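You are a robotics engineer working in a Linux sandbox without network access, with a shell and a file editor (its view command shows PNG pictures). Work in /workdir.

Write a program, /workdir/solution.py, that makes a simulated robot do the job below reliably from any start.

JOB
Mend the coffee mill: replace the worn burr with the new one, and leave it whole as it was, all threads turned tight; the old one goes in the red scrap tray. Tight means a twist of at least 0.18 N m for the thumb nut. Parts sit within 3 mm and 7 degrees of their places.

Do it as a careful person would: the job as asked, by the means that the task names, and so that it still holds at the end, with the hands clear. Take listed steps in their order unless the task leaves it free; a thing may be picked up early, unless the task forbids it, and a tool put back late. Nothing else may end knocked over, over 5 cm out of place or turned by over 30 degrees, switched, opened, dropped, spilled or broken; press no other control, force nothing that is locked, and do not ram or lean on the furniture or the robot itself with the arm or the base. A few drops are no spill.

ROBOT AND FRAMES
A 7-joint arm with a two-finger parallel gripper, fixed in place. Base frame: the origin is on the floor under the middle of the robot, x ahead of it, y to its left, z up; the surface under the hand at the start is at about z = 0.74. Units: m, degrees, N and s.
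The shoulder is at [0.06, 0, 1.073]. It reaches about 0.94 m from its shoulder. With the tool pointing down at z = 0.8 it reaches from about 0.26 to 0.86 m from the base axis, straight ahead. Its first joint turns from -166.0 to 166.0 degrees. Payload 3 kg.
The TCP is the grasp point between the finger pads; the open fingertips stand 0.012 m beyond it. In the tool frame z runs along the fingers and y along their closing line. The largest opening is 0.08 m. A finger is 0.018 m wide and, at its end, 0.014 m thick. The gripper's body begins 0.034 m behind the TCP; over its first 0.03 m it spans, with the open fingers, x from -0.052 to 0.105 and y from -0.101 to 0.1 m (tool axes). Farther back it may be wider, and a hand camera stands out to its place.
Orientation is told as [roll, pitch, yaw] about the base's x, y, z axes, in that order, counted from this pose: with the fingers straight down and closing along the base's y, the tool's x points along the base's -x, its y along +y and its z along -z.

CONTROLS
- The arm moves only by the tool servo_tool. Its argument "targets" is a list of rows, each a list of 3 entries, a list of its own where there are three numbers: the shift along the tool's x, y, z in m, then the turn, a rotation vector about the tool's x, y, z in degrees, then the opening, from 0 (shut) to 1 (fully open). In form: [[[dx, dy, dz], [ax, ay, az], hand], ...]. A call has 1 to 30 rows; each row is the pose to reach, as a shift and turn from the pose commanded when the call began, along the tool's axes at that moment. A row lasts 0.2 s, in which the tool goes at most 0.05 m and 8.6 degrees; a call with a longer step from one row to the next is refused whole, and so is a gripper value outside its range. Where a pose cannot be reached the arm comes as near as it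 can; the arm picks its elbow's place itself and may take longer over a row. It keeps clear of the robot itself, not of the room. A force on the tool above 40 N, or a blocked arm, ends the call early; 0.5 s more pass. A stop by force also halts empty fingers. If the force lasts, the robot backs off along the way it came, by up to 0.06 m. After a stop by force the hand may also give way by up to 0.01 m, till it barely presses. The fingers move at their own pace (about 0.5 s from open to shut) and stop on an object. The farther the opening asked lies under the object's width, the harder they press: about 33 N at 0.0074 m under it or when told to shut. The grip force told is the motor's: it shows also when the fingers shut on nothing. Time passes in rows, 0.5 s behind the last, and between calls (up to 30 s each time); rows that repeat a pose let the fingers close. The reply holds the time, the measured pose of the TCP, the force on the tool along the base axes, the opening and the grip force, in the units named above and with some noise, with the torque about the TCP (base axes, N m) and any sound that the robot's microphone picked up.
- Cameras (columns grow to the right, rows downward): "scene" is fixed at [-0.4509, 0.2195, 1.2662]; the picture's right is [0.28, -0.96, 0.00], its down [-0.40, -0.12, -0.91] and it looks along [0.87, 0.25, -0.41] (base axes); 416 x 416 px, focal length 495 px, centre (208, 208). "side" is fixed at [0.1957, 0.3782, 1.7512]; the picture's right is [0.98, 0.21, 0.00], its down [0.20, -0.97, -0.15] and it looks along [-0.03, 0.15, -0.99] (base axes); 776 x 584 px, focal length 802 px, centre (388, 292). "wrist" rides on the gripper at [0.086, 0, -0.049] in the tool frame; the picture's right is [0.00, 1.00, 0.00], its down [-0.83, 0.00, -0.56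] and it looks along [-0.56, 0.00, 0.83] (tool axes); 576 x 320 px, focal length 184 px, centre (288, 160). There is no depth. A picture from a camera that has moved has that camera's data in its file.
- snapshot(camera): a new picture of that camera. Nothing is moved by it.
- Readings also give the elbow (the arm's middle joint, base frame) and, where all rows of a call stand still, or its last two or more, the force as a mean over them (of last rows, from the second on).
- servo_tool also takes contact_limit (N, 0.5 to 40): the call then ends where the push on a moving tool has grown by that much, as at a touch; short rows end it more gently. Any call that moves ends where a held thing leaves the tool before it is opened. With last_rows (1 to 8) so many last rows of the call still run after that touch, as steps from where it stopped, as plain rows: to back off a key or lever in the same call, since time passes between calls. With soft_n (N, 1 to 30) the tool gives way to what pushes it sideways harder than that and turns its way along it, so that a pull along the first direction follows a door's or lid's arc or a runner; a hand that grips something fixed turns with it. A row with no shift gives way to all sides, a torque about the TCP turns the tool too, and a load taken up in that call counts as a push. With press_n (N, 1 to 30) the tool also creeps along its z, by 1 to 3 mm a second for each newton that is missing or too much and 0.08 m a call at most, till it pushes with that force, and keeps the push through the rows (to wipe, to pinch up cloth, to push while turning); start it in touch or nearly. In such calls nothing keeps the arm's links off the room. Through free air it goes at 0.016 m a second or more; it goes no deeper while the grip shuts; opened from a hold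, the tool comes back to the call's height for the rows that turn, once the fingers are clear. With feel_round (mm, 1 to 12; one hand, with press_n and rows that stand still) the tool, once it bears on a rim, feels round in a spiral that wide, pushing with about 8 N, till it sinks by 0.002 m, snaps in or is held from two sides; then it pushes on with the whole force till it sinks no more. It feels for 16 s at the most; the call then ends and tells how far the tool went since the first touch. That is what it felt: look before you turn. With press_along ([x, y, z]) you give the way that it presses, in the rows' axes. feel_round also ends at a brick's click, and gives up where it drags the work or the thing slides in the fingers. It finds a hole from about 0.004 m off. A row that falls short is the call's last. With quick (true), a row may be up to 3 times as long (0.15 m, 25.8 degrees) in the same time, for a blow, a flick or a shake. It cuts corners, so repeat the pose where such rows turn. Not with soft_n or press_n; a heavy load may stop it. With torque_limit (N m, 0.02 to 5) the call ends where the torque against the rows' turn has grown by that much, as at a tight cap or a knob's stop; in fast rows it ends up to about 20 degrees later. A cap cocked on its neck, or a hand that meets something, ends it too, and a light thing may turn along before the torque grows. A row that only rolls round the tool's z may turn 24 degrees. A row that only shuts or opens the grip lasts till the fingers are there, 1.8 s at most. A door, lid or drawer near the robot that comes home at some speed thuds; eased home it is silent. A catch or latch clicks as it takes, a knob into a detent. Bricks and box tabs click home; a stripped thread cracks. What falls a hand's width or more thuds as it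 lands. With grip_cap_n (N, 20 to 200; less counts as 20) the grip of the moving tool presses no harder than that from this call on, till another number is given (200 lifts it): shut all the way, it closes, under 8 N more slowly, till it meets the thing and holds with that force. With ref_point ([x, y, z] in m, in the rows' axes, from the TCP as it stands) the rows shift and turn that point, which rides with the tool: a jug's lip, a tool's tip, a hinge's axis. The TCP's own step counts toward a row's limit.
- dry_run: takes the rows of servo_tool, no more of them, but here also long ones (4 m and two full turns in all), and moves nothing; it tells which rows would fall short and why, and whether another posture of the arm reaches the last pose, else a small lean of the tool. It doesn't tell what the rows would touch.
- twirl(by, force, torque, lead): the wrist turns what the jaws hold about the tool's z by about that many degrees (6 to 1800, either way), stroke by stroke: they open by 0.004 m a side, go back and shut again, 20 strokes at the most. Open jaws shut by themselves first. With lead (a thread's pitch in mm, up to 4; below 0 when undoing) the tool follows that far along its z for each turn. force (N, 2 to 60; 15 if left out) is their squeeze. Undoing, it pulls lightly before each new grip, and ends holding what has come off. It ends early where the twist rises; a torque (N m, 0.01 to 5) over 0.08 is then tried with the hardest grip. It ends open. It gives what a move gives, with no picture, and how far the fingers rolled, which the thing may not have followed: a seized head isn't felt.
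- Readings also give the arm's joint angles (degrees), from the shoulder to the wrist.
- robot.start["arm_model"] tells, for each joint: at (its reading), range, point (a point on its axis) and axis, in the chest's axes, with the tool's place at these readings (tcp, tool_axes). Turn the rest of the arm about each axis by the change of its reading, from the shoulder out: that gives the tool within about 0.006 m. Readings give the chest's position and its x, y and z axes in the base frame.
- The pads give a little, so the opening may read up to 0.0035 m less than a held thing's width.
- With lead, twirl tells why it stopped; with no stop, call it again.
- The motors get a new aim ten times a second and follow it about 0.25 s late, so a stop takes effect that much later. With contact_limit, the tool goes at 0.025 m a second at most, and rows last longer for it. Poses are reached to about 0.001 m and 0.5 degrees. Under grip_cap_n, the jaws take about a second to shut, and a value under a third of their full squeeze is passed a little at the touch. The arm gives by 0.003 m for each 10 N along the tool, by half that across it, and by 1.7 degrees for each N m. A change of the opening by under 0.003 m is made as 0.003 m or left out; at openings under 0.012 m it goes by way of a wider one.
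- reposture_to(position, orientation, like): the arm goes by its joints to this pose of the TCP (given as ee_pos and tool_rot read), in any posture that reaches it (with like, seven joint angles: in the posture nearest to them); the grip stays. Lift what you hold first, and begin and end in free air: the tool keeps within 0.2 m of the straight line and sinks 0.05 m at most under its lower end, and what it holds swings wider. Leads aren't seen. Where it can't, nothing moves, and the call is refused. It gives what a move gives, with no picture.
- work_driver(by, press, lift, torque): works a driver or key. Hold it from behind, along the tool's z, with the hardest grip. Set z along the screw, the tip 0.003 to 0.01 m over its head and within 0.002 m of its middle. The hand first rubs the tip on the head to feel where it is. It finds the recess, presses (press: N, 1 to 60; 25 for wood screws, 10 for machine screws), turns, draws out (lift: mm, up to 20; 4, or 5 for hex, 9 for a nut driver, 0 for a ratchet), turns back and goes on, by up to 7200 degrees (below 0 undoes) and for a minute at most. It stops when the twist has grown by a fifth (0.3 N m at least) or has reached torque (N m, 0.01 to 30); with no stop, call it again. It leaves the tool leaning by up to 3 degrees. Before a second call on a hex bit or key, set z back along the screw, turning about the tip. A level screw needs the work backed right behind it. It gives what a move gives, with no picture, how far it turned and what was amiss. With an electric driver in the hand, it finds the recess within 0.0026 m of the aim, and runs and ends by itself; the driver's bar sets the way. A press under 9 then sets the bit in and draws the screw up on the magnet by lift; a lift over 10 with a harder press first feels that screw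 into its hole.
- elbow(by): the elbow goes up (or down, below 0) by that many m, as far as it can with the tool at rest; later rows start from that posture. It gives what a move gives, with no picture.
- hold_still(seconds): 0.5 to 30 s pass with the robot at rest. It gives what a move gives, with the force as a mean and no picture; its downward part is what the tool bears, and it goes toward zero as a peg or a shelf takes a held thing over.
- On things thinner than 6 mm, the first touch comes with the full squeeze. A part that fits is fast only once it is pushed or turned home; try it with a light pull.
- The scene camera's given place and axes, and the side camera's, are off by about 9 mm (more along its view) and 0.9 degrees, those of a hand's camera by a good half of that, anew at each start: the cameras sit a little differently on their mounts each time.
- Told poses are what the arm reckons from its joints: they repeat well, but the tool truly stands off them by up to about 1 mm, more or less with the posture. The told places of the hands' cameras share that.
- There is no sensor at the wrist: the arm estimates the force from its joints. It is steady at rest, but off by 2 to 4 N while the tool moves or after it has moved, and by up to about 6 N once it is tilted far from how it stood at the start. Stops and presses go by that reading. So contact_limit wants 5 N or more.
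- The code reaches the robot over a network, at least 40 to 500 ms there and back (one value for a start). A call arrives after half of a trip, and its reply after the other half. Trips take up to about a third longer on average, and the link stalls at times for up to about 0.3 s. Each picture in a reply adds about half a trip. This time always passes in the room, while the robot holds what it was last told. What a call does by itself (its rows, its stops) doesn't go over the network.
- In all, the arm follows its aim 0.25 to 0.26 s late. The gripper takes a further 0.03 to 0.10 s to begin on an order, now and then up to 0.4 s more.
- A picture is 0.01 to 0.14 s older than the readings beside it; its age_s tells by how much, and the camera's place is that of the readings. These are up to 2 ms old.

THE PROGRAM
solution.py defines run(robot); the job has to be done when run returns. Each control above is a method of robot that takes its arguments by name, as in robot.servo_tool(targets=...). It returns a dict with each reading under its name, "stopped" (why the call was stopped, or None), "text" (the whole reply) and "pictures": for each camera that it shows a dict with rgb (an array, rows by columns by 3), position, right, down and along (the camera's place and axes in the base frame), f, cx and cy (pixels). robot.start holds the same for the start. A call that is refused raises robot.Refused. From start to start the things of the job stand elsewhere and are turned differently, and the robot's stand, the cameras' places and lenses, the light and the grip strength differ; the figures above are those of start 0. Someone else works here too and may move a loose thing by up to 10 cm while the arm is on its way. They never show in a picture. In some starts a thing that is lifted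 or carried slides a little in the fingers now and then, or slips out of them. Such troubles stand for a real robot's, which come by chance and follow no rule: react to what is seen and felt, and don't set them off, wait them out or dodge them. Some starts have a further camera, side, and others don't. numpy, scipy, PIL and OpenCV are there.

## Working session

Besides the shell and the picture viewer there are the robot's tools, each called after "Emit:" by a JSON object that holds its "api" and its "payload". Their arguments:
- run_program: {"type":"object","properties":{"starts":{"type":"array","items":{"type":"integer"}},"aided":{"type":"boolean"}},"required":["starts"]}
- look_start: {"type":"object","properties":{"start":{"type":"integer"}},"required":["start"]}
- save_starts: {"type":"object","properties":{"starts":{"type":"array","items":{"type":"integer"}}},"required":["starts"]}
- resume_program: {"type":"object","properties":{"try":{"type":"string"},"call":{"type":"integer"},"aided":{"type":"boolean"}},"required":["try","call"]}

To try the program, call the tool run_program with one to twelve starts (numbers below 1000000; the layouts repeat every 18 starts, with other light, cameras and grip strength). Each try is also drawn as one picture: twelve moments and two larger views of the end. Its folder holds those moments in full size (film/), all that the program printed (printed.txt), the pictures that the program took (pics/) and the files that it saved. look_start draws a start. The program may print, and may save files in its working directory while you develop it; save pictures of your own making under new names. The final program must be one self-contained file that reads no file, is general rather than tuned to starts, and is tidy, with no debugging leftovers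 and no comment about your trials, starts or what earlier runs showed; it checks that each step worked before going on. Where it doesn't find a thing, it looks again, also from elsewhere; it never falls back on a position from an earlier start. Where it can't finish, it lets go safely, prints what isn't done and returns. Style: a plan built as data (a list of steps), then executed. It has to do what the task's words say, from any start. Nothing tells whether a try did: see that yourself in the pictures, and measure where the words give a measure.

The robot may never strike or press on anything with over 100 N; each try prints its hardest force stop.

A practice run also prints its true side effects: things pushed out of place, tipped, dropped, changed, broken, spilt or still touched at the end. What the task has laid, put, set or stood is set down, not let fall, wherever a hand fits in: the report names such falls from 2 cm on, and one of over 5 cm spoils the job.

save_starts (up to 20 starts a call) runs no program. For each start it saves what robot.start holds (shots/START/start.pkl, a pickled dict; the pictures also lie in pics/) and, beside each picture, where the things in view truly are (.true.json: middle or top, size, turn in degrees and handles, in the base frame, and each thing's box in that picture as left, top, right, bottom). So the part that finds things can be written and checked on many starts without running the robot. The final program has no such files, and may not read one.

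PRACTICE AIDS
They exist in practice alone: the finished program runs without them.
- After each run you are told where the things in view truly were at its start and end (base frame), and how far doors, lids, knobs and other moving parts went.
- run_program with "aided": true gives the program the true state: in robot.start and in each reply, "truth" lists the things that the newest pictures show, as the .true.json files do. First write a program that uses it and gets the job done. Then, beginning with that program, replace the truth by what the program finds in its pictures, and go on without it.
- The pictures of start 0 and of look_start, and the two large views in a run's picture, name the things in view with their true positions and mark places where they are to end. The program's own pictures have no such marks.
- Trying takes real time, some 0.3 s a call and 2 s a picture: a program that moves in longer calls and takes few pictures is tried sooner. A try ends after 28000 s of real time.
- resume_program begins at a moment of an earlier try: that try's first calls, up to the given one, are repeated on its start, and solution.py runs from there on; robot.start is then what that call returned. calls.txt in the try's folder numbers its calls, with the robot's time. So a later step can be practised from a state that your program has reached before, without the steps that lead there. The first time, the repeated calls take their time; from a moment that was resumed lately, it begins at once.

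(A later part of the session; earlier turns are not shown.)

```bash
cd /workdir; cat src/e_bench.py src/f_sight.py
```

```text
# ------------------------------------------------------------------------------ moving

HOVER = 0.06
HAND_CORNERS = np.vstack([box_corners(*box) for box in HAND_BOXES])


@dataclass
class Stance:
    tool: np.ndarray
    swing: float
    cost: float


class Bench:
    """The things on the table as last seen, and the ways of the arm among them."""

    def __init__(self, arm):
        self.arm, self.kinematics = arm, arm.kinematics
        self.height = 0.74
        self.places = {}                  # each thing's pose
        self.lost = {}                    # for things without a known pose, the point where they last were
        self.seats = {}                   # each part's pose in the whole mill
        self.bare = self.room = None      # spots of bare table, and the free radius round each
        self.load = self.hold = None      # the part in the hand, and its pose in the tool's frame

    def lose(self, thing):
        """Notes that a thing is no longer where it was."""
        if thing is self.load:
            self.lost[thing], self.load = self.arm.tool[:3, 3], None
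        elif thing in self.places:
            self.lost[thing] = self.places.pop(thing)[:3, 3]

    def on_spindle(self, part):
        return part in self.places and apart(self.places[part], self.seats[part]) < 0.004

    def in_tray(self, points):
        if TRAY not in self.places:
            return np.zeros(len(points), bool)
        walls = TRAY.shape.solids[0]
        return box_distance(apply(inverse(self.places[TRAY]), points)[:, :2], walls.low[:2], walls.high[:2]) < 0

    def floor(self, centre, radius, step):
        """Spots on the table or in the tray round a centre."""
        spots = disc(np.r_[centre[:2], self.height], radius, step)
        return spots + np.outer(self.in_tray(spots), UP * TRAY_FLOOR)

    def cloud(self):
        return np.vstack([apply(frame, thing.shape.cloud) for thing, frame in self.places.items()] + [-UP])

    def screens(self, without=None):
        """All that may hide something from the camera, as (shape, pose) pairs."""
        places = {**self.places, **({self.load: self.arm.tool @ self.hold} if self.load else {})}
        return [(thing.shape, frame) for thing, frame in places.items() if thing is not without]

    def hand_cost(self, tool, opening, cloud):
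        """What the hand lacks of ample room at this pose and on its way down to it."""
        fingers = finger_boxes(opening)
        body = apply(tool, HAND_CORNERS)[:, 2].min() - self.height
        if body < 0.002 or apply(tool, box_corners(*fingers[0]))[:, 2].min() < self.height + 0.0007:
            return np.inf
        body = min(body, *(clearance(raised(tool, by), HAND_BOXES, cloud) for by in (0, HOVER, 2 * HOVER)))
        tips = min(clearance(raised(tool, by), fingers, cloud) for by in (0, 0.025))
        return max(0, 0.025 - body) + max(0, 0.008 - tips) if body >= 0.002 and tips >= 0.0007 else np.inf

    def choose(self, options, opening):
        """Of (tool pose, cost) options the one that best suits hand and arm, or None."""
        cloud, best = self.cloud(), Stance(None, 0, np.inf)
        for tool, cost in sorted(options, key=lambda option: option[1]):
            if cost >= best.cost:
                break
            cost += self.hand_cost(tool, opening, cloud)
            for swing in (0, -30, 30, -60, 60):
                if cost + 1e-4 * abs(swing) >= best.cost:
                    break
                postures = [self.kinematics.posture(raised(tool, by), swing) for by in (0, 2 * HOVER)]
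                if any(joints is None for joints in postures):
                    break
                room = min(self.kinematics.link_clearance(joints, cloud) for joints in postures)
                strain = max(0, abs(postures[0][6] - self.kinematics.roll_middle) - 100) + max(0, 55 - postures[0][3])
                total = cost + 1e-4 * (abs(swing) + strain) + max(0, 0.035 - room)
                if room > 0.005 and total < best.cost:
                    best = Stance(tool, swing, total)
        return best if best.cost < np.inf else None

    def path_clearance(self, start, end):
        """The least room that arm, hand and load have between two postures."""
        cloud, boxes = self.cloud(), HAND_BOXES + finger_boxes(self.arm.width)
        if self.load:
            load = apply(self.hold, self.load.shape.cloud)
            boxes += ((load.min(0), load.max(0)),)
        least = np.inf
        for joints in np.linspace(start, end, int(np.abs(end - start).max() / 4) + 8):
            tool = self.kinematics.forward(joints)
            least = min(least, clearance(tool, boxes, cloud), self.kinematics.link_clearance(joints, cloud),
                        tool[2, 3] - self.height - 0.04)
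        return least

    def go(self, target, swing=0.0):
        """Takes the tool to the target: up, across at the lowest height that is clear, and down."""
        arm, here, final = self.arm, self.arm.tool, self.kinematics.posture(target, swing)
        if final is None:
            raise Failed("the arm does not reach there")
        if apart(here, target) < 0.015 and np.abs(final - arm.joints).max() < 15:
            arm.line(target)
            return
        most_room, way = 0.003, None
        for top in np.arange(max(here[2, 3], target[2, 3]), self.height + 0.5, 0.03):
            stops = [at_height(here, top), at_height(target, top), target]
            postures = [self.kinematics.solve(stops[0], arm.joints), self.kinematics.posture(stops[1], swing), final]
            room = -np.inf if any(joints is None for joints in postures) else self.path_clearance(*postures[:2])
            if room > most_room:
                most_room, way = room, zip(stops, postures)
            if room > 0.018:
                break
        if not way:
            raise Failed("there is no clear way for the arm")
        for stop, joints in way:
            if np.abs(joints - arm.joints).max() > 1 and not arm.swing(stop, joints):
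                raise Failed("the arm met something on its way")


# ----------------------------------------------------------------------------- finding

SURE = 0.38     # likeness from which a thing counts as seen


class Sight:
    """Finds things with the hand camera, and notes their places on the bench."""

    def __init__(self, robot, bench):
        self.robot, self.bench, self.arm, self.places = robot, bench, bench.arm, bench.places
        self.mount = np.eye(4)      # from the hand camera's told place to its true one

    def look(self):
        picture = self.robot.snapshot(camera="wrist")["pictures"]["wrist"]
        return View(picture, self.mount, self.arm.tool, self.arm.width)

    def look_from(self, spot, height, turn, back=0.0):
        """A view of the spot from about that height, with the hand turned from its middle and drawn back."""
        outward = bearing(spot - self.arm.kinematics.shoulder)
        yaw = outward - self.arm.kinematics.roll_middle + turn
        place = np.r_[spot[:2], self.bench.height + height] - back * heading(yaw)
        stance = self.bench.choose([(tool_pose(place + shift * heading(outward) + lift * UP, yaw), abs(shift) + lift)
                                    for shift, lift in 0.03 * grid(range(-12, 13), range(7))], self.arm.width)
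        if not stance:
            raise Failed("the arm finds no place to look from")
        self.bench.go(stance.tool, stance.swing)
        return self.look()

    def spot(self, thing, views, centre, radius):
        """Seeks a thing that stands on the table near a centre; notes its place if it is there."""
        centre = np.r_[centre[:2], self.bench.height]
        blur = {TRAY: 2, LEAFLET: 4, WHOLE_MILL: 1.5}.get(thing, 1)
        step = 1.6 * blur * min(view.pixel_size(centre) for view in views)
        spots = (self.bench.floor if isinstance(thing, Part) else disc)(centre, radius, step)
        found = resting_sightings(views, thing, spots, blur, self.bench.screens(thing))
        if not found or found[0][0] < SURE:
            return False
        self.places[thing] = found[0][1]
        return True

    def lying(self, part, views, centre, radius):
        """Sightings of a part that stands or lies on the table near a centre."""
        spots = self.bench.floor(centre, radius, 1.6 * min(view.pixel_size(centre) for view in views))
        return best_first(sighting for tumble in (None, *part.tumbles)
                          for sighting in resting_sightings(views, part, spots, 1, self.bench.screens(part), tumble))

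    def examine(self, part, centre, radius):
        """Looks closely from three sides for a part that lies any way up; notes its place if it is there."""
        bench = self.bench
        views = [self.look_from(centre, centre[2] - bench.height + 0.1, turn) for turn in (-110, 0, 110)]
        found = self.lying(part, views, centre, radius + 0.03)
        if not found or found[0][0] < SURE + 0.15:
            spots = ball(centre, radius, 0.0025)
            free = free_sightings(views, part, spots[spots[:, 2] > bench.height + 0.005], bench.screens(part))
            found = best_first(found + [(score - 0.06, frame) for score, frame in free])
        if not found or found[0][0] < SURE:
            return False
        frame = self.places[part] = found[0][1]
        if tilt_of(frame) < 8:
            self.places[part] = upright(frame[:3, 3], bearing(frame[:3, 0]))
        return True

    def hunt(self, thing):
        """Looks for a thing where it last was, in the hopper, and from one place after another round the mill."""
        bench, mill = self.bench, self.places[MILL][:3, 3]
        bench.lose(thing)
        last = np.r_[bench.lost.get(thing, mill)[:2], bench.height]
        vantages = [(last, turn) for turn in (0, -110, 110)]
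        vantages.insert(0 if np.linalg.norm(last - mill) < 0.07 else 3, None)
        vantages += [(mill + distance * heading(angle), 0) for distance in (0.18, 0.36)
                     for angle in np.arange(0, 360, 10.8 / distance)]
        examined = [-UP]
        for vantage in vantages:
            if not isinstance(thing, Part):
                if vantage and self.spot(thing, [self.look_from(vantage[0], 0.24, vantage[1])], vantage[0], 0.2):
                    return
            elif not vantage:
                if self.examine(thing, mill + 0.115 * UP, 0.055):
                    return
            else:
                view = self.look_from(vantage[0], 0.22, vantage[1])
                for score, frame in self.lying(thing, [view], vantage[0], 0.2)[:2]:
                    middle = apply(frame, UP * np.mean(thing.waist))
                    if score > SURE - 0.08 and np.linalg.norm(np.array(examined) - middle, axis=1).min() > 0.02:
                        examined.append(middle)
                        if self.examine(thing, middle, 0.025):
                            return
        raise Failed(f"the {thing.name} is nowhere to be seen")

    def see_hold(self):
        """Sees whether the held part has slid in the fingers; gives the view."""
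        view, part, tool = self.look(), self.bench.load, self.arm.tool
        expected = tool @ self.bench.hold
        axes = tool @ pose(turn=(0, 30, 0))      # its z runs across the line of sight, where a slide shows
        slides = np.outer(np.arange(-0.012, 0.0121, 0.0007), axes[:3, 2])
        turns = [pose(turn=tool[:3, 1] * angle) @ pose(-tool[:3, 3]) @ expected for angle in range(-30, 31, 3)]
        frames = [fit([view], part.shape, frame, (0.0002, 0.0002, 0.002, 0.3, 4 if part is CRANK else 0.5, 0.3), axes)
                  for frame in [expected] + search([view], part, tool[:3, 3] + slides, turns, 1.5)]
        scores = [view.likeness(part, frame) - handicap for frame, handicap in zip([expected] + frames, (0, 0.06, 0.15))]
        self.bench.hold = inverse(tool) @ ([expected] + frames)[np.argmax(scores)]
        return view

    def see_on_spindle(self, part):
        """Sees how far above its seat a part stands on the spindle; None if it is not there."""
        view, seat, screens = self.look(), self.bench.seats[part], self.bench.screens(part)
        spots = seat[:3, 3] + np.outer(np.arange(-0.003, SPINDLE_TOP - part.seat + 0.003, 0.0005), UP)
        turns = [upright((0, 0, 0), yaw) for yaw in range(0, part.symmetry or 1, 3)]
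        spread = (0.0003, 0.0003, 0.002, *[3 * bool(part.symmetry)] * 3)
        for frame in search([view], part, spots, turns):
            frame = fit([view], part.shape, frame, spread, hidden_by=screens)
            if view.likeness(part, frame, screens) > 0.25:
                self.places[part] = upright((*seat[:2, 3], frame[2, 3]), bearing(frame[:3, 0]))
                return frame[2, 3] - seat[2, 3]
        return None

    def find_mill(self):
        """Finds the mill roughly, and gives the view from above that shows it."""
        reach = disc(np.r_[self.arm.kinematics.shoulder[:2], self.bench.height], 0.92, 0.006)
        guesses = []
        for camera in ("side", "scene", "wrist"):
            if camera in self.robot.start["pictures"] and not any(score > 0.5 for score, _ in guesses):
                guesses += resting_sightings([View(self.robot.start["pictures"][camera])], WHOLE_MILL, reach, 2)
        spots = [frame[:3, 3] for _, frame in best_first(guesses)[:3]]
        for spot in spots + [0.6 * heading(angle) for angle in (0, 35, -35, 70, -70, 105, -105)]:
            for turn in (-45, 60):
                view = self.look_from(spot, 0.37, turn, back=0.06)
                if self.spot(WHOLE_MILL, [view], spot, 0.25):
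                    return view
        raise Failed("the mill is nowhere to be seen")

    def feel_table_height(self, mill):
        """Touches the top of the nut with shut fingers."""
        self.arm.set_fingers(0)
        stack = NUT.seat + NUT.waist[1] + FINGERTIP
        above = pose(mill[:3, 3] + UP * (stack + 0.012)) @ pose(turn=turn_of(self.arm.aim))
        self.arm.line(above)
        if self.arm.line(raised(above, -0.03), step=0.002, contact_limit=6):
            raise Failed("the fingers did not meet the top of the mill")
        self.bench.height = self.arm.tool[2, 3] - stack - 0.0003
        self.arm.line(above)

    def survey(self):
        """Measures the mill and the hand camera's place, then finds the other things and the bare table."""
        bench, views = self.bench, [self.find_mill()]
        mill = self.places[WHOLE_MILL]
        for height, turn in ((0.25, -120), (0.25, 0), (0.25, 120), (0.2, 90), (0.2, 0), (0.2, -90)):
            views.append(self.look_from(mill[:3, 3], height, turn))
        mill = calibrate(views[1:], mill)
        self.feel_table_height(mill)
        mill = calibrate(views[1:], at_height(mill, bench.height))
        if likeness(views[1:], WHOLE_MILL, mill) < 0.5:
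            raise Failed("the mill does not look as it should")
        self.mount = inverse(views[-1].told) @ views[-1].frame
        views[0].frame = views[0].told @ self.mount
        del self.places[WHOLE_MILL]
        self.places[MILL] = mill
        seats = bench.seats = {part: raised(mill, part.seat) for part in (NUT, CRANK, WORN_BURR, NEW_BURR)}
        cranks = resting_sightings(views[1:], CRANK, seats[CRANK][None, :3, 3], 1.5, [(NUT.shape, seats[NUT])])
        if not cranks or cranks[0][0] < SURE:
            raise Failed("the crank is not to be seen on the mill")
        seats[CRANK] = upright(seats[CRANK][:3, 3], bearing(cranks[0][1][:3, 0]))
        self.places.update({part: seats[part] for part in (NUT, CRANK, WORN_BURR)})
        bench.bare, bench.room = bare_table(views, mill[:3, 3], bench.screens())
        self.spot(LEAFLET, views[:4], mill[:3, 3], 0.45)
        for thing in (TRAY, NEW_BURR):
            if not self.spot(thing, views[:4], mill[:3, 3], 0.33):
                self.hunt(thing)
```

```bash
cd /workdir; cat src/g_job.py; cat dev/mk.sh dev/trace.py dev/rec.py dev/drop.py dev/logs.py
```

```text
# ----------------------------------------------------------------------------- the job

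PLAY = 0.022            # how much wider than a part the fingers open
STROKE = 200            # roll of the wrist in one stroke on the nut
TIGHT = 0.26            # N m to be read on the nut, which leaves a margin over the 0.18 asked for
LEANS = np.arange(-27, 64, 3)


def standing_grasps(part, frame):
    """(Tool pose, cost) options for a part that stands upright."""
    yaws = bearing(frame[:3, 0]) + np.arange(0, 360, 180 if part.symmetry else 15)
    return [(tool_pose(frame[:3, 3] + UP * (part.grip + 0.00012 * abs(lean)), yaw, lean), 0.0006 * abs(lean))
            for lean in (0, -10, 10, -20, 20, -28, 28) for yaw in yaws]


def righting_grasps(part, frame):
    """Options for a tumbled part; the nearer to upright the hand can then set it down, the cheaper."""
    axis, options = frame[:3, 2], []
    waist = apply(frame, np.outer(np.arange(*part.waist, 0.001), UP))
    for yaw in bearing(axis) + np.arange(0, 360, 15):
        askew = abs(axis @ heading(yaw + 90))
        if askew > 0.3:
            continue
        slant = np.degrees(np.arctan2(axis @ heading(yaw), axis[2]))
        for lean in LEANS:
            tilt_left = np.abs(wrap(slant - lean + LEANS[LEANS < 50])).min()
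            for x, z in grid((-0.009, -0.006, -0.003, 0, 0.003, 0.006, 0.009), (-0.009, -0.006, -0.003, 0)):
                tool = tool_pose(waist.mean(0), yaw, lean) @ pose((x, 0, z))
                local = apply(inverse(tool), waist)
                between_pads = np.sum((np.abs(local[:, 0]) < 0.009) & (np.abs(local[:, 2]) < FINGERTIP))
                if between_pads >= 6:
                    options.append((tool, 0.002 * tilt_left + 0.003 * max(0, 10 - between_pads) + 0.06 * askew
                                    + 0.0001 * abs(lean) + 0.3 * np.hypot(x, z)))
    return options


class Job:
    """The steps of the plan.  Each may be begun again after a part has slipped."""

    def __init__(self, robot):
        self.arm = Arm(robot)
        self.bench = Bench(self.arm)
        self.sight = Sight(robot, self.bench)
        self.places = self.bench.places

    def survey(self):
        self.sight.survey()

    # Taking

    def reach_for(self, part):
        """Brings the open fingers round a part; False if it turns out not to be where it was."""
        arm, before = self.arm, self.places[part]
        stands = tilt_of(before) < 1
        stance = self.bench.choose((standing_grasps if stands else righting_grasps)(part, before), part.width + PLAY)
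        if not stance:
            raise Failed(f"the hand cannot get at the {part.name}")
        arm.set_fingers(part.width + PLAY)
        self.bench.go(raised(stance.tool, HOVER), stance.swing)
        if self.bench.on_spindle(part):
            if self.sight.see_on_spindle(part) is None:
                self.bench.lose(part)
        elif stands and not self.sight.spot(part, [self.sight.look()], before[:3, 3], 0.12):
            self.bench.lose(part)
        if part not in self.places:
            return False
        now = self.places[part]
        change = now @ inverse(before) if part.symmetry else pose((now - before)[:3, 3])
        if apart(now, before) > 0.008 or abs(turn_of(change)[2]) > 10:
            return False
        grasp = change @ stance.tool
        arm.line(raised(grasp, HOVER - 0.015))
        if not arm.line(grasp, step=0.005, contact_limit=7) and arm.tool[2, 3] > grasp[2, 3] + 0.002:
            arm.line(raised(grasp, HOVER))
            self.bench.lose(part)
            return False
        return True

    def grip(self, part, force=200):
        """Shuts the fingers on a part; False if they do not read its width."""
        self.arm.set_fingers(0, grip_cap_n=force)
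        return abs(self.arm.width - part.width) < 0.003

    def take_up(self, part):
        """Notes the gripped part as the load, squared up between the pads, and lifts it clear."""
        arm, bench = self.arm, self.bench
        clear = bench.height + SPINDLE_TOP + 0.022 - self.places[part][2, 3] if bench.on_spindle(part) else 0.04
        hold = inverse(arm.tool) @ self.places.pop(part)
        waist = apply(hold, UP * np.mean(part.waist))
        square = np.degrees(np.cross(hold[:3, 2], hold[:3, 2] * (1, 0, 1)))
        bench.load, bench.hold, arm.holding = part, pose(waist * (1, 0, 1), square) @ pose(-waist) @ hold, True
        if not arm.line(raised(arm.aim, clear), step=0.008):
            raise Failed(f"the {part.name} sticks fast")

    def take(self, part):
        """Gets a part into the hand the right way up, standing it on the table first if it has tumbled."""
        for _ in range(12):
            if self.bench.load is part:
                return
            if part not in self.places:
                self.sight.hunt(part)
            elif part is NUT and self.bench.on_spindle(part):
                self.unscrew()
            elif self.reach_for(part):
                tumbled = tilt_of(self.places[part]) >= 1
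                if not self.grip(part):
                    self.let_go(part)
                    self.bench.lose(part)
                    continue
                self.take_up(part)
                if tumbled:
                    self.set_down(part)
        raise Failed(f"the {part.name} could not be taken")

    # Laying down

    def let_go(self, part):
        self.arm.set_fingers(part.width + PLAY)
        self.bench.load = None
        self.arm.line(raised(self.arm.aim, HOVER))

    def leave(self, part, place):
        self.places[part] = place
        self.let_go(part)

    def carry(self, goals, above):
        """Brings the load over the best of some (pose, cost) goals, and gives that goal."""
        part, hold = self.bench.load, self.bench.hold
        stance = self.bench.choose([(goal @ inverse(hold), cost) for goal, cost in goals], part.width + PLAY)
        if not stance:
            raise Failed(f"the hand has no room to put the {part.name} down")
        self.bench.go(raised(stance.tool, above), stance.swing)
        return stance.tool @ hold

    def lower(self, goal, above):
        """Lines the load up over a goal and lowers it till it touches; tells how far short it stays."""
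        self.arm.line(raised(goal, above) @ inverse(self.bench.hold), step=0.01)
        self.arm.line(raised(goal, -0.006) @ inverse(self.bench.hold), step=0.003, contact_limit=6)
        return self.shortfall(goal)

    def shortfall(self, goal):
        return (self.arm.tool @ self.bench.hold)[2, 3] - goal[2, 3]

    def rests(self, part):
        """(Pose, cost) of the most upright ways in which the hand can bring its load down on a level top."""
        bench, rests = self.bench, []
        leaned = sorted((part.resting(tool_pose((0, 0, 0), 0, lean) @ bench.hold) for lean in LEANS), key=tilt_of)
        for rest in [np.eye(4)] + leaned:
            if bench.hand_cost(raised(rest, bench.height) @ inverse(bench.hold), part.width, -UP[None]) < np.inf:
                rests.append((rest, 0.002 * tilt_of(rest) + 0.03 * (tilt_of(rest) > 0)))
        return rests[:8]

    def parking_goals(self, part):
        """(Pose, cost) goals on bare table, well away from the other things."""
        bench, goals = self.bench, []
        spots, room = bench.bare[bench.room > 0.03], bench.room[bench.room > 0.03]
        gap = np.min([np.linalg.norm((spots - frame[:3, 3])[:, :2], axis=1) for frame in self.places.values()], 0)
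        from_mill = np.linalg.norm(spots - self.places[MILL][:3, 3], axis=1)
        reach = np.linalg.norm((spots - self.arm.kinematics.shoulder)[:, :2], axis=1)
        costs = (0.3 * np.maximum(0, 0.08 - room) + 0.3 * np.maximum(0, 0.13 - gap)
                 + 0.1 * np.abs(from_mill - 0.18) + np.maximum(0, reach - 0.73))
        costs[gap < 0.06] = np.inf
        cloud, rests = bench.cloud(), self.rests(part)
        for _ in range(16):
            best = costs.argmin()
            for yaw in range(0, 360, 15):
                turned = upright(spots[best], yaw)
                for rest, cost in rests:
                    points = apply(rest, part.shape.cloud)
                    far_end = apply(turned, apply(rest, part.patch.mean(0)) * (1, 1, 0))
                    if (np.linalg.norm(spots - far_end, axis=1).min() < 0.004
                            and clearance(turned, [(points.min(0), points.max(0))], cloud) > 0.03):
                        goals.append((turned @ rest, costs[best] + cost))
            costs[np.linalg.norm(spots - spots[best], axis=1) < 0.03] = np.inf
        return goals

    def set_down(self, part):
        """Sets the load down on a bare spot of the table, as near to upright as the hand can."""
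        bench = self.bench
        for _ in range(4):
            goal = self.carry(self.parking_goals(part), 0.04)
            self.sight.see_hold()
            if self.lower(goal, 0.012) < 0.008:
                self.leave(part, goal)
                if tilt_of(goal) > 0:
                    bench.lose(part)
                    self.sight.examine(part, goal[:3, 3], 0.025)
                return
            bench.room = np.where(np.linalg.norm(bench.bare - goal[:3, 3], axis=1) < 0.06, 0, bench.room)
            self.arm.line(raised(self.arm.aim, HOVER))
        raise Failed(f"there is no bare spot for the {part.name}")

    def park(self, part):
        self.take(part)
        self.set_down(part)

    def scrap(self, part):
        """Stands a part in the tray."""
        for _ in range(5):
            self.take(part)
            tray = self.places[TRAY]
            goal = self.carry([(tray @ upright((x, y, TRAY_FLOOR), yaw), 0.15 * np.hypot(x, 2 * y))
                               for x, y, yaw in grid((-0.022, 0, 0.022), (-0.01, 0, 0.01), range(0, 360, 15))], 0.05)
            if not self.sight.spot(TRAY, [self.sight.see_hold()], tray[:3, 3], 0.12):
                self.sight.hunt(TRAY)
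            elif apart(self.places[TRAY], tray) < 0.008:
                if self.lower(goal, 0.03) < 0.012:
                    self.leave(part, goal)
                    return
                self.arm.line(raised(self.arm.aim, HOVER))
        raise Failed(f"the {part.name} could not be stood in the tray")

    def put_on(self, part):
        """Slides a part onto the spindle: down to its seat or, for the nut, to the start of the thread."""
        arm, seat = self.arm, self.bench.seats[part]
        rest = raised(seat, THREAD_LENGTH if part is NUT else 0)
        tip = self.bench.height + SPINDLE_TOP - rest[2, 3]
        for radius in (0.004, 0.006, 0.008, 0.008, 0.008):
            self.take(part)
            goal = self.carry([(rest @ upright((0, 0, 0), yaw), 0) for yaw in range(0, 360, part.symmetry or 15)],
                              tip + 0.022)
            self.sight.see_hold()
            if self.lower(goal, tip + 0.008) > 0.0005:
                arm.feel_down(radius)
            if self.shortfall(goal) > min(tip / 2, 0.01):
                arm.line(raised(arm.aim, tip + 0.022 - self.shortfall(goal)), step=0.008)
                self.set_down(part)
                continue
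            self.leave(part, goal)
            if self.sits(part, rest):
                return
        raise Failed(f"the {part.name} does not go onto the spindle")

    def sits(self, part, place):
        """Sees whether a part is on the spindle at the height and turn of this place."""
        if self.sight.see_on_spindle(part) is None:
            self.bench.lose(part)
            return False
        miss = inverse(place) @ self.places[part]
        return abs(miss[2, 3]) < 0.004 and (not part.symmetry or abs(turn_of(miss)[2]) < 3.5)

    # The thread

    def start_stroke(self, sense):
        """Brings the open fingers round the nut, wound up for a stroke; tells how high the nut stands."""
        arm, middle = self.arm, self.arm.kinematics.roll_middle
        yaw = bearing(self.places[NUT][:3, 3] - arm.kinematics.shoulder) - middle - sense * STROKE / 2
        start = tool_pose(self.places[NUT][:3, 3] + UP * NUT.grip, yaw)
        arm.set_fingers(NUT.width + 0.015)
        if np.linalg.norm((arm.aim - start)[:3, 3]) < 0.005:
            arm.roll(arm.joints[6] - middle - sense * STROKE / 2)
        else:
            self.bench.go(raised(start, 0.04))
        arm.line(start, step=0.01)
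        rise = self.sight.see_on_spindle(NUT)
        if rise is None:
            raise Failed("the thumb nut is not to be seen on the spindle")
        if abs(self.places[NUT][2, 3] + NUT.grip - start[2, 3]) > 0.001:
            arm.line(at_height(start, self.places[NUT][2, 3] + NUT.grip))
        return rise

    def turn_nut(self, angle):
        rise = THREAD_PITCH * angle / 360
        self.arm.roll(angle, rise)
        self.places[NUT] = raised(self.places[NUT], rise)

    def unscrew(self):
        """Turns the nut till a light pull finds it free."""
        for _ in range(22):
            rise = self.start_stroke(1)
            if not self.grip(NUT):
                continue
            self.turn_nut(STROKE)
            if rise > THREAD_LENGTH - 0.001:
                gripped = self.arm.aim
                if self.arm.line(raised(gripped, 0.005), step=0.002, contact_limit=6):
                    self.places[NUT] = raised(self.places[NUT], 0.005)
                    self.take_up(NUT)
                    return
                self.arm.line(gripped)
        raise Failed("the thumb nut does not come off")

    def run_down(self):
        """Spins the nut with a light grip, which slips at its seat, till it sinks no more."""
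        before = np.inf
        for _ in range(22):
            rise = self.start_stroke(-1)
            if rise < 0.0015 and rise > before - THREAD_PITCH / 4:
                return
            if self.grip(NUT, force=20):
                self.turn_nut(-STROKE)
                before = rise
        raise Failed("the thumb nut does not go down its thread")

    def tighten(self):
        """Turns the nut in small steps with the hardest grip, till the twist has been read three times."""
        arm = self.arm
        for _ in range(4):
            self.start_stroke(-1)
            idle, readings = max(0, arm.twist), 0
            for _ in range(STROKE // 4 if self.grip(NUT) else 0):
                self.turn_nut(-4)
                readings += arm.twist - idle >= TIGHT
                if readings == 3:
                    self.let_go(NUT)
                    return
        raise Failed("the thumb nut does not get tight")

    # The end

    def check_mill(self):
        self.sight.look_from(self.places[MILL][:3, 3], 0.22, 0)
        for part in (NUT, CRANK):
            if self.sight.see_on_spindle(part) is None:
                raise Failed(f"the {part.name} is not to be seen on the mill")
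        if abs(turn_of(inverse(self.bench.seats[CRANK]) @ self.places[CRANK])[2]) > 7:
            raise Failed("the crank does not point the way it did")

    def check_scrap(self, part):
        """Sees that the part is still in the tray, and puts it back if it is not."""
        sight, tray = self.sight, self.places[TRAY][:3, 3]
        view = sight.look_from(tray, 0.2, 0)
        if not sight.spot(TRAY, [view], tray, 0.12):
            sight.hunt(TRAY)
        if not sight.spot(part, [view], self.places[TRAY][:3, 3], 0.06):
            sight.hunt(part)
        if not self.bench.in_tray(apply(self.places[part], part.patch)).all():
            self.scrap(part)

    def withdraw(self):
        """Sets down whatever is held, and takes the open hand up and clear."""
        arm, part = self.arm, self.bench.load
        if part:
            try:
                self.set_down(part)
            except Failed:
                arm.line(at_height(arm.aim, self.bench.height), step=0.01, contact_limit=6)
        arm.set_fingers(max(arm.width, NUT.width) + PLAY / 2)
        arm.line(at_height(arm.aim, max(arm.aim[2, 3], self.bench.height + 0.3)))


PLAN = [
    ("look over the mill and its table", Job.survey),
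    ("unscrew the thumb nut", Job.take, NUT),
    ("lay the thumb nut aside", Job.park, NUT),
    ("lay the crank aside", Job.park, CRANK),
    ("stand the worn burr in the scrap tray", Job.scrap, WORN_BURR),
    ("put the new burr on", Job.put_on, NEW_BURR),
    ("put the crank on", Job.put_on, CRANK),
    ("put the thumb nut on", Job.put_on, NUT),
    ("run the thumb nut down", Job.run_down),
    ("tighten the thumb nut", Job.tighten),
    ("check the mill", Job.check_mill),
    ("check the scrap tray", Job.check_scrap, WORN_BURR),
]


def perform(job, action, arguments):
    """Does one step, and begins it again whenever the held part slips out."""
    for _ in range(6):
        try:
            return action(job, *arguments)
        except Slipped:
            print(f"The {job.bench.load.name} slipped out of the fingers.")
            job.bench.lose(job.bench.load)
    raise Failed("the part keeps slipping out")


def run(robot):
    job = Job(robot)
    for index, (_, action, *arguments) in enumerate(PLAN):
        try:
            perform(job, action, arguments)
        except (Failed, robot.Refused) as trouble:
            print(f"Stopped, as {trouble}. Not done: {'; '.join(step[0] for step in PLAN[index:])}.")
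            break
    else:
        print("The mill has its new burr, and the worn one is in the scrap tray.")
    try:
        perform(job, Job.withdraw, ())
    except (Failed, robot.Refused) as trouble:
        print(f"The hand is not clear, as {trouble}.")
#!/bin/sh
cd /workdir; cat src/*.py dev/trace.py "$@" dev/rec.py > solution.py; python -c "import ast;ast.parse(open('solution.py').read())"


# ---- practice only: tracing
def _fmt(x):
    if isinstance(x, Thing): return x.name
    if isinstance(x, np.ndarray) and x.shape == (4, 4): return '(%.4f %.4f %.4f t%.0f y%.0f)' % (*x[:3, 3], tilt_of(x), bearing(x[:3, 0]))
    if isinstance(x, (float, np.floating)): return '%.4f' % x
    if isinstance(x, Stance): return 'stance %.3f sw%d lean%.0f %s' % (x.cost, x.swing, np.degrees(np.arcsin(x.tool[2, 0])), np.round(x.tool[:3, 3], 3))
    return str(x)
_J = []
def _truth(part):
    name = {'crank': 'mill crank', 'scrap tray': 'red scrap tray', 'leaflet stand': 'fermenting jar leaflet'}.get(part.name, part.name)
    for x in (_J[0].arm.reading.get('truth') or []):
        if x['name'] == name: return 'TRUE c%s t%s y%s' % (x['centre'], x['tilt'], x['yaw'])
    return ''
def _wrap(cls, name, show):
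    f = getattr(cls, name)
    def g(self, *a, **k):
        pre = getattr(getattr(self, 'bench', None), 'hold', None)
        r = f(self, *a, **k)
        t = show(self, a, r, pre)
        if t: print('  ' + t)
        return r
    g.__name__ = name; setattr(cls, name, g)
def _centre(p, f): return np.round(apply(f, (p.shape.cloud.min(0) + p.shape.cloud.max(0)) / 2), 4)
_init = Job.__init__
def _i(self, robot): _init(self, robot); _J[:] = [self]
Job.__init__ = _i
_bf = best_first; _last = [[]]
def best_first(s):
    r = _bf(s); _last[0] = r; return r
def _top(): return str([(round(float(a), 2), round(tilt_of(f))) for a, f in _last[0][:3]])
_wrap(Sight, 'spot', lambda s, a, r, p: 'spot %s %s %s %s' % (a[0].name, _top(), _fmt(s.places.get(a[0])) if r else 'NO', '' if r else _truth(a[0])))
_wrap(Sight, 'lying', lambda s, a, r, p: len(a[1]) == 1 and 'lying %s %s %s' % (a[0].name, _top(), r and _fmt(r[0][1])))
_wrap(Sight, 'examine', lambda s, a, r, p: 'examine %s %s %s %s' % (a[0].name, _top(), (_fmt(s.places[a[0]]), _centre(a[0], s.places[a[0]])) if r else 'NO', _truth(a[0])))
_wrap(Sight, 'see_hold', lambda s, a, r, p: np.abs(s.bench.hold - p).max() > 1e-6 and 'hold moved %s %s' % (np.round((s.bench.hold - p)[:3, 3] * 1e3, 1), np.round(turn_of(s.bench.hold @ inverse(p)), 1)))
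_rises = []
def _sos(s, a, r, p):
    import sys
    if sys._getframe(2).f_code.co_name == 'start_stroke' and r is not None: print('%.1f' % (r * 1e3), end=' '); return
    return 'on spindle %s %s %s' % (a[0].name, None if r is None else round(r * 1e3, 1), '' if r is None or not a[0].symmetry else round(turn_of(inverse(s.bench.seats[a[0]]) @ s.places[a[0]])[2], 1))
_wrap(Sight, 'see_on_spindle', _sos)
def _ch(s, a, r, p):
    import sys
    return sys._getframe(2).f_code.co_name != 'look_from' and '%s %s' % (sys._getframe(2).f_code.co_name, _fmt(r))
_wrap(Bench, 'choose', _ch)
_wrap(Job, 'lower', lambda s, a, r, p: 'short %.1f (goal tilt %.0f)' % (r * 1e3, tilt_of(a[0])))
_wrap(Arm, 'feel_down', lambda s, a, r, p: 'felt z%.4f %s' % (s.tool[2, 3] - _J[0].bench.height, (s.reading['stopped'] or '')[18:60]))
_wrap(Job, 'grip', lambda s, a, r, p: not r and 'grip missed %.4f' % s.arm.width)
_wrap(Job, 'reach_for', lambda s, a, r, p: not r and 'reach_for False %s' % (s.arm.reading['stopped'] or '')[:40])
def _tn(s, a, r, p):
    if abs(a[0]) < 10: print('%.2f' % s.arm.twist, end=' ')
_wrap(Job, 'turn_nut', _tn)
_perform = perform
def perform(job, action, arguments):
    print('\n#', action.__name__, *map(_fmt, arguments), job.arm.reading['clock'], end=' ')
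    return _perform(job, action, arguments)


# ---- practice only: record all replies
import pickle as _pk, time as _tm
class _Rec:
    def __init__(s, robot):
        s._r = robot; s.start = robot.start; s.Refused = robot.Refused; s.log = [('start', {}, robot.start)]; s.tag = ''
    def __getattr__(s, name):
        f = getattr(s._r, name)
        def call(**k):
            import sys
            fr = sys._getframe(1); st = []
            while fr and len(st) < 7:
                st.append(fr.f_code.co_name); fr = fr.f_back
            try:
                r = f(**k)
            except s.Refused as e:
                s.log.append((name, dict(k, stack=st), {'refused': str(e)})); print('REFUSED', name, e); raise
            s.log.append((name, dict(k, stack=st), r))
            return r
        return call
_run = run
def run(robot):
    rec = _Rec(robot); t = _tm.time(); c = _tm.process_time()
    try:
        _run(rec)
    finally:
        _pk.dump(rec.log, open('log.pkl', 'wb')); print('real %.0f s, cpu %.0f s' % (_tm.time() - t, _tm.process_time() - c))


# ---- practice only: lets parts fall on the way, to exercise the recovery
import sys as _sys
_swing = Arm.swing; _rng = []; _seen = set()
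def _drop(self, target, joints):
    if not _rng: _rng.append(np.random.default_rng(int(np.asarray(self.robot.start['pictures']['scene']['rgb']).sum()) % 100000))
    rng = _rng[0]
    names = []; fr = _sys._getframe(1)
    while fr: names.append(fr.f_code.co_name); fr = fr.f_back
    if self.holding and apart(self.tool, target) > 0.05 and 'take' not in names and 'withdraw' not in names:
        key = (_J[0].bench.load.name, 'put_on' in names)
        if key not in _seen:
            _seen.add(key)
            if rng.random() < 0.75:
                f = rng.random(); q0 = self.joints
                q = q0 + f * (joints - q0); here = self.kinematics.forward(q)
                if f > 0.03: _swing(self, here, q)
                d = (target - self.tool)[:3, 3]; d = d / max(np.linalg.norm(d), 0.04) * 0.04
                d = d @ self.aim[:3, :3]; self.holding = False
                self.rows([(d * k / 4, (0, 0, 0), 0.06) for k in (1, 2, 3, 4, 4, 4)])
                self.rows([((0, 0, 0), (0, 0, 0), 0)] * 6)
                print('  DROP', key, 'share %.2f from mill %.3f' % (f, apart(self.tool, _J[0].places[MILL])), _truth(_J[0].bench.load))
                raise Slipped
    return _swing(self, target, joints)
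Arm.swing = _drop
PLAN[8:] = PLAN[-1:]
import pickle,glob,sys,numpy as np,cv2
sys.path.insert(0,'/workdir/dev'); sys.path.insert(0,'/workdir')
from mont import grid as montage
def load(d): return pickle.load(open(f'/workdir/runs/{d}/log.pkl','rb'))
def snaps(log,cam='wrist'):
    """(picture, last reading, truth, stack, call number)"""
    out=[]; last=log[0][2]
    for i,(n,k,r) in enumerate(log):
        if 'ee_pos' in r: last=r
        if n=='snapshot' and cam in r.get('pictures',{}):
            out.append((r['pictures'][cam],last,{x['name']:x for x in r.get('truth',[])},k['stack'],i))
    return out
def save(ims,cols,size,name='z'):
    cv2.imwrite(f'/workdir/dev/{name}.png',montage(ims,cols,size)[:,:,::-1])
def build(*extra):
    import types
    src=''.join(open(f).read() for f in sorted(glob.glob('/workdir/src/*.py')))
    m=types.ModuleType('sol'); sys.modules['sol']=m; open('/tmp/sol.py','w').write(src); exec(compile(src,'/tmp/sol.py','exec'),m.__dict__); return m
S=build()
def tool_of(r):
    f=S.pose(r['ee_pos']); f[:3,:3]=S.Rotation.from_euler('xyz',r['tool_rot'],degrees=True).as_matrix(); return f@S.FINGERS_DOWN
def overlay(view,items,centre=None,half=60,k=5):
    im=(np.clip(view.rgb,0,1)*255).astype(np.uint8)
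    if centre is None: u0=v0=0
    else:
        u0,v0=(view.project(np.array(centre))-half).round().astype(int)
        im=cv2.getRectSubPix(im,(2*half+1,2*half+1),(float(u0+half),float(v0+half)))
    im=cv2.resize(im,None,fx=k,fy=k,interpolation=cv2.INTER_CUBIC)
    for shape,frame in items:
        p,t=view.outline(shape,frame)
        for u in (view.project(p)-(u0,v0)+.5)*k:
            if abs(u).max()<5000: cv2.circle(im,(int(u[0]),int(u[1])),1,(0,255,255),-1)
    return im
```

```bash
cd /workdir; ls runs; cat dev/overview.py dev/holds.py dev/replay.py dev/t9.py; for s in 4 5; do echo "== $s"; cut -c1-220 runs/012_start$s/printed.txt | tail -22; done
```

```text
002_start7
003_start7
004_start7
005_start7
006_start7
007_start7
008_start7
009_start0
009_start1
009_start10
009_start11
009_start12
009_start2
009_start3
009_start4
009_start5
009_start6
009_start8
009_start9
010_start10
010_start12
010_start3
010_start7
011_start10
011_start14
011_start16
011_start3
012_start0
012_start1
012_start10
012_start14
012_start15
012_start2
012_start4
012_start5
import pickle,json,numpy as np,cv2
ims={'scene':[], 'wrist':[], 'side':[]}
for s in range(18):
    d=pickle.load(open(f'shots/{s}/start.pkl','rb'))
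    print('---',s,d['ee_pos'],d['tool_rot'],d['joint angles'],d['chest position'])
    for c in ims:
        if c in d:
            p=d[c]; ims[c].append(p['rgb'])
            print('  ',c,np.round(p['position'],3),np.round(p['along'],2),p['f'],p['rgb'].shape)
    seen={}
    for c in ims:
        try:
            for t in json.load(open(f'shots/{s}/pics/000_{c}.true.json'))['things']:
                seen.setdefault(t['name'],[t,[]])
                if 'box' in t: seen[t['name']][1].append(c)
        except FileNotFoundError: pass
    for n,(t,cs) in seen.items():
        print('     ',n,t.get('centre',t.get('top')),t['size'],t['yaw'],t.get('foot_top_z'),cs)
from logs import *
import os
N={'thumb nut':S.NUT,'mill crank':S.CRANK,'new burr':S.NEW_BURR,'worn burr':S.WORN_BURR}
def true_frame(x):
    part=N[x['name']]; c=np.array(x['centre']); yaw=x['yaw']
    f=S.upright(c,yaw); mid=(part.shape.cloud.min(0)+part.shape.cloud.max(0))/2
    return f@S.pose(-mid)
def mount_of(run):
    fn=f'/workdir/dev/mount_{run}.pkl'
    if not os.path.exists(fn):
        from replay import replay
        job=replay(run,1); pickle.dump((job.sight.mount,job.places[S.MILL]),open(fn,'wb'))
    return pickle.load(open(fn,'rb'))
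def cases(run):
    log=load(run); mount,mill=mount_of(run)
    for p,last,tr,st,i in snaps(log):
        if 'measure_hold' in st or 'see_hold' in st:
            T=tool_of(last)
            cand=[x for x in tr.values() if x['name'] in N]
            x=min(cand,key=lambda x:np.linalg.norm(S.apply(true_frame(x),(0,0,N[x['name']].grip))-T[:3,3]))
            yield i,S.View(p,mount,T,last['grip_width']),T,N[x['name']],true_frame(x),x
if __name__=='__main__':
    ims=[]
    for run in sys.argv[1:]:
        for i,v,T,part,f,x in cases(run):
            im=overlay(v,[(part.shape,f)],T[:3,3],60,4); ims.append((f'{i} {v.likeness(part,f):.2f} t{x["tilt"]}',im))
    save(ims,5,(400,400))
"""Replays a logged run against the present source, while the calls are of the same kind."""
from logs import *
class Done(Exception): pass
class Fake:
    class Refused(Exception): pass
    def __init__(s,log): s.log=log; s.start=log[0][2]; s.i=0
    def __getattr__(s,name):
        def call(**k):
            s.i+=1
            if s.i>=len(s.log) or s.log[s.i][0]!=name: raise Done(f'{s.i} {name}')
            return s.log[s.i][2]
        return call
def replay(run,upto=99):
    robot=Fake(load(run)); job=S.Job(robot)
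    try:
        for w,a,*args in S.PLAN[:upto]:
            print(w); a(job,*args)
    except (Done,S.Failed,S.Slipped) as e: print('END',repr(e))
    return job
if __name__=='__main__': job=replay(sys.argv[1])
from logs import *
import time
cal={}
def rep(name,c,true,yaw=None,sym=360):
    if not c: return f'{name} NONE'
    e=np.linalg.norm(c[0][1][:2,3]-true[:2]); false=max([a for a,f in c if np.linalg.norm(f[:2,3]-true[:2])>.03],default=0)
    dy='' if yaw is None else ' %.1f°'%((S.bearing(c[0][1][:3,0])-yaw+sym/2)%sym-sym/2)
    return f'{name} {c[0][0]:.2f}/{false:.2f} {e*1e3:.1f}mm{dy} {time.time()-t0:.1f}s|'
for s in (0,1,2,3,4,5,6,8,9,10,11,12):
    sn=snaps(load(f'009_start{s}')); T={}
    for x in sn: T.update(x[2])
    V=[S.View(p,tool=tool_of(r)) for p,r,*_ in sn]
    fr=S.upright((*T['thumb nut']['centre'][:2],.74),T['worn burr']['yaw']+90)
    t0=time.time(); c=S.resting_sightings(V[:1],S.WHOLE_MILL,S.disc(fr[:3,3]+(.02,.01,0),.15,.004),1.5); o=[rep('mill',c,fr[:3,3],T['worn burr']['yaw'],90)]
    t0=time.time(); f2=S.calibrate(V[1:],c[0][1]); mount=S.inverse(V[1].told)@V[1].frame; V[0].frame=V[0].told@mount
    cal[s]=mount,f2,T
    print(s,np.round(mount[:3,3]*1e3,2),np.round(S.turn_of(mount),2),np.round((f2-fr)[:3,3]*1e3,2),'%.2f %.1fs'%(S.likeness(V[1:],S.WHOLE_MILL,f2),time.time()-t0))
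    hid=[(S.WHOLE_MILL.shape,f2)]
    t0=time.time(); c=S.resting_sightings(V[1:],S.CRANK,f2[None,:3,3]+(0,0,.127),1.5,[(S.NUT.shape,S.raised(f2,.143))]); o.append(rep('crank',c,f2[:3,3],T['mill crank']['yaw']))
    t0=time.time(); c=S.resting_sightings(V[:4],S.TRAY,S.disc(f2[:3,3],.4,.005),2,hid); o.append(rep('tray',c,np.array(T['scrap']['top']),T['scrap']['yaw'],180))
    lf=T['fermenting jar leaflet']
    t0=time.time(); c=S.resting_sightings(V[:4],S.LEAFLET,S.disc(f2[:3,3],.45,.012),4,hid); o.append(rep('leaf',c,np.array(lf['centre']),lf['yaw']-90))
    t0=time.time(); c=S.resting_sightings(V[:4],S.NEW_BURR,S.disc(f2[:3,3],.33,.003),1,hid); o.append(rep('burr',c,np.array(T['new burr']['centre'])))
    print('   ',*o)
pickle.dump(cal,open('dev/cal.pkl','wb'))
== 4

# survey 0.0   spot mill [(0.66, 0), (0.34, 0), (0.31, 0)] (0.3847 0.5046 0.7400 t0 y45) 
  spot leaflet stand [(0.84, 0), (0.48, 0), (0.41, 0)] (0.5683 0.7098 0.7401 t0 y45) 
  spot scrap tray [(0.75, 0), (0.59, 0), (0.27, 0)] (0.3872 0.3572 0.7401 t0 y47) 
  spot new burr [(0.58, 0), (0.22, 0), (0.22, 0)] (0.2134 0.4827 0.7401 t0 y0) 

# take thumb nut 39.5 -0.6 0.2 0.8 1.5 2.2 3.1 3.6 4.4 4.8 5.8 6.5 
# park thumb nut 171.5   carry stance 0.000 sw0 lean-0 [0.272 0.64  0.755]
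  DROP ('thumb nut', False) share 0.60 from mill 0.142 TRUE c[0.325, 0.584, 0.747] t0 y-23.0
The thumb nut slipped out of the fingers.
  lying thumb nut [(0.84, 0), (0.77, 180), (0.33, 90)] (0.3243 0.5850 0.7401 t0 y0)
  examine thumb nut [(0.83, 0), (0.59, 180), (0.45, 90)] ('(0.3241 0.5848 0.7401 t0 y0)', array([0.3241, 0.5848, 0.7476])) TRUE c[0.325, 0.584, 0.747] t0 y-23.0
  reach_for None
Stopped, as the hand cannot get at the thumb nut. Not done: lay the thumb nut aside; lay the crank aside; stand the worn burr in the scrap tray; put the new burr on; put the crank on; put the thumb nut on; check the scra

# withdraw 203.1 real 418 s, cpu 49 s
== 5

# survey 0.0   spot mill [(0.68, 0), (0.37, 0), (0.29, 0)] (0.6755 -0.4182 0.7400 t0 y44) 
  spot leaflet stand [(0.84, 0), (0.46, 0), (0.42, 0)] (0.8860 -0.6055 0.7403 t0 y-45) 
  spot scrap tray [(0.83, 0), (0.45, 0), (0.35, 0)] (0.5139 -0.4341 0.7403 t0 y128) 
  spot new burr [(0.53, 0), (0.26, 0), (0.23, 0)] (0.8293 -0.3909 0.7403 t0 y0) 

# take thumb nut 44.2 -0.3 0.4 0.9 1.8 2.6 3.0 3.8 4.7 5.2 5.9 6.5 
# park thumb nut 186.5   carry stance 0.000 sw0 lean0 [ 0.736 -0.248  0.755]
  short -0.5 (goal tilt 0)

# park crank 201.8   reach_for stance 0.005 sw0 lean-0 [ 0.673 -0.417  0.882]
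  on spindle crank -1.0 0.4
  carry stance 0.014 sw0 lean0 [ 0.533 -0.557  0.755]
The crank slipped out of the fingers.
  lying crank [(0.63, 90), (0.42, 90), (0.38, 90)] (0.4840 -0.4993 0.7515 t90 y-30)
  examine crank [(0.72, 90), (0.39, 90), (0.37, 90)] ('(0.4848 -0.4993 0.7515 t90 y-30)', array([ 0.5232, -0.5033,  0.7515])) TRUE c[0.522, -0.504, 0.751] t90 y-29.0
  reach_for None
Stopped, as the hand cannot get at the crank. Not done: lay the crank aside; stand the worn burr in the scrap tray; put the new burr on; put the crank on; put the thumb nut on; check the scrap tray.

# withdraw 258.3 real 641 s, cpu 99 s
```

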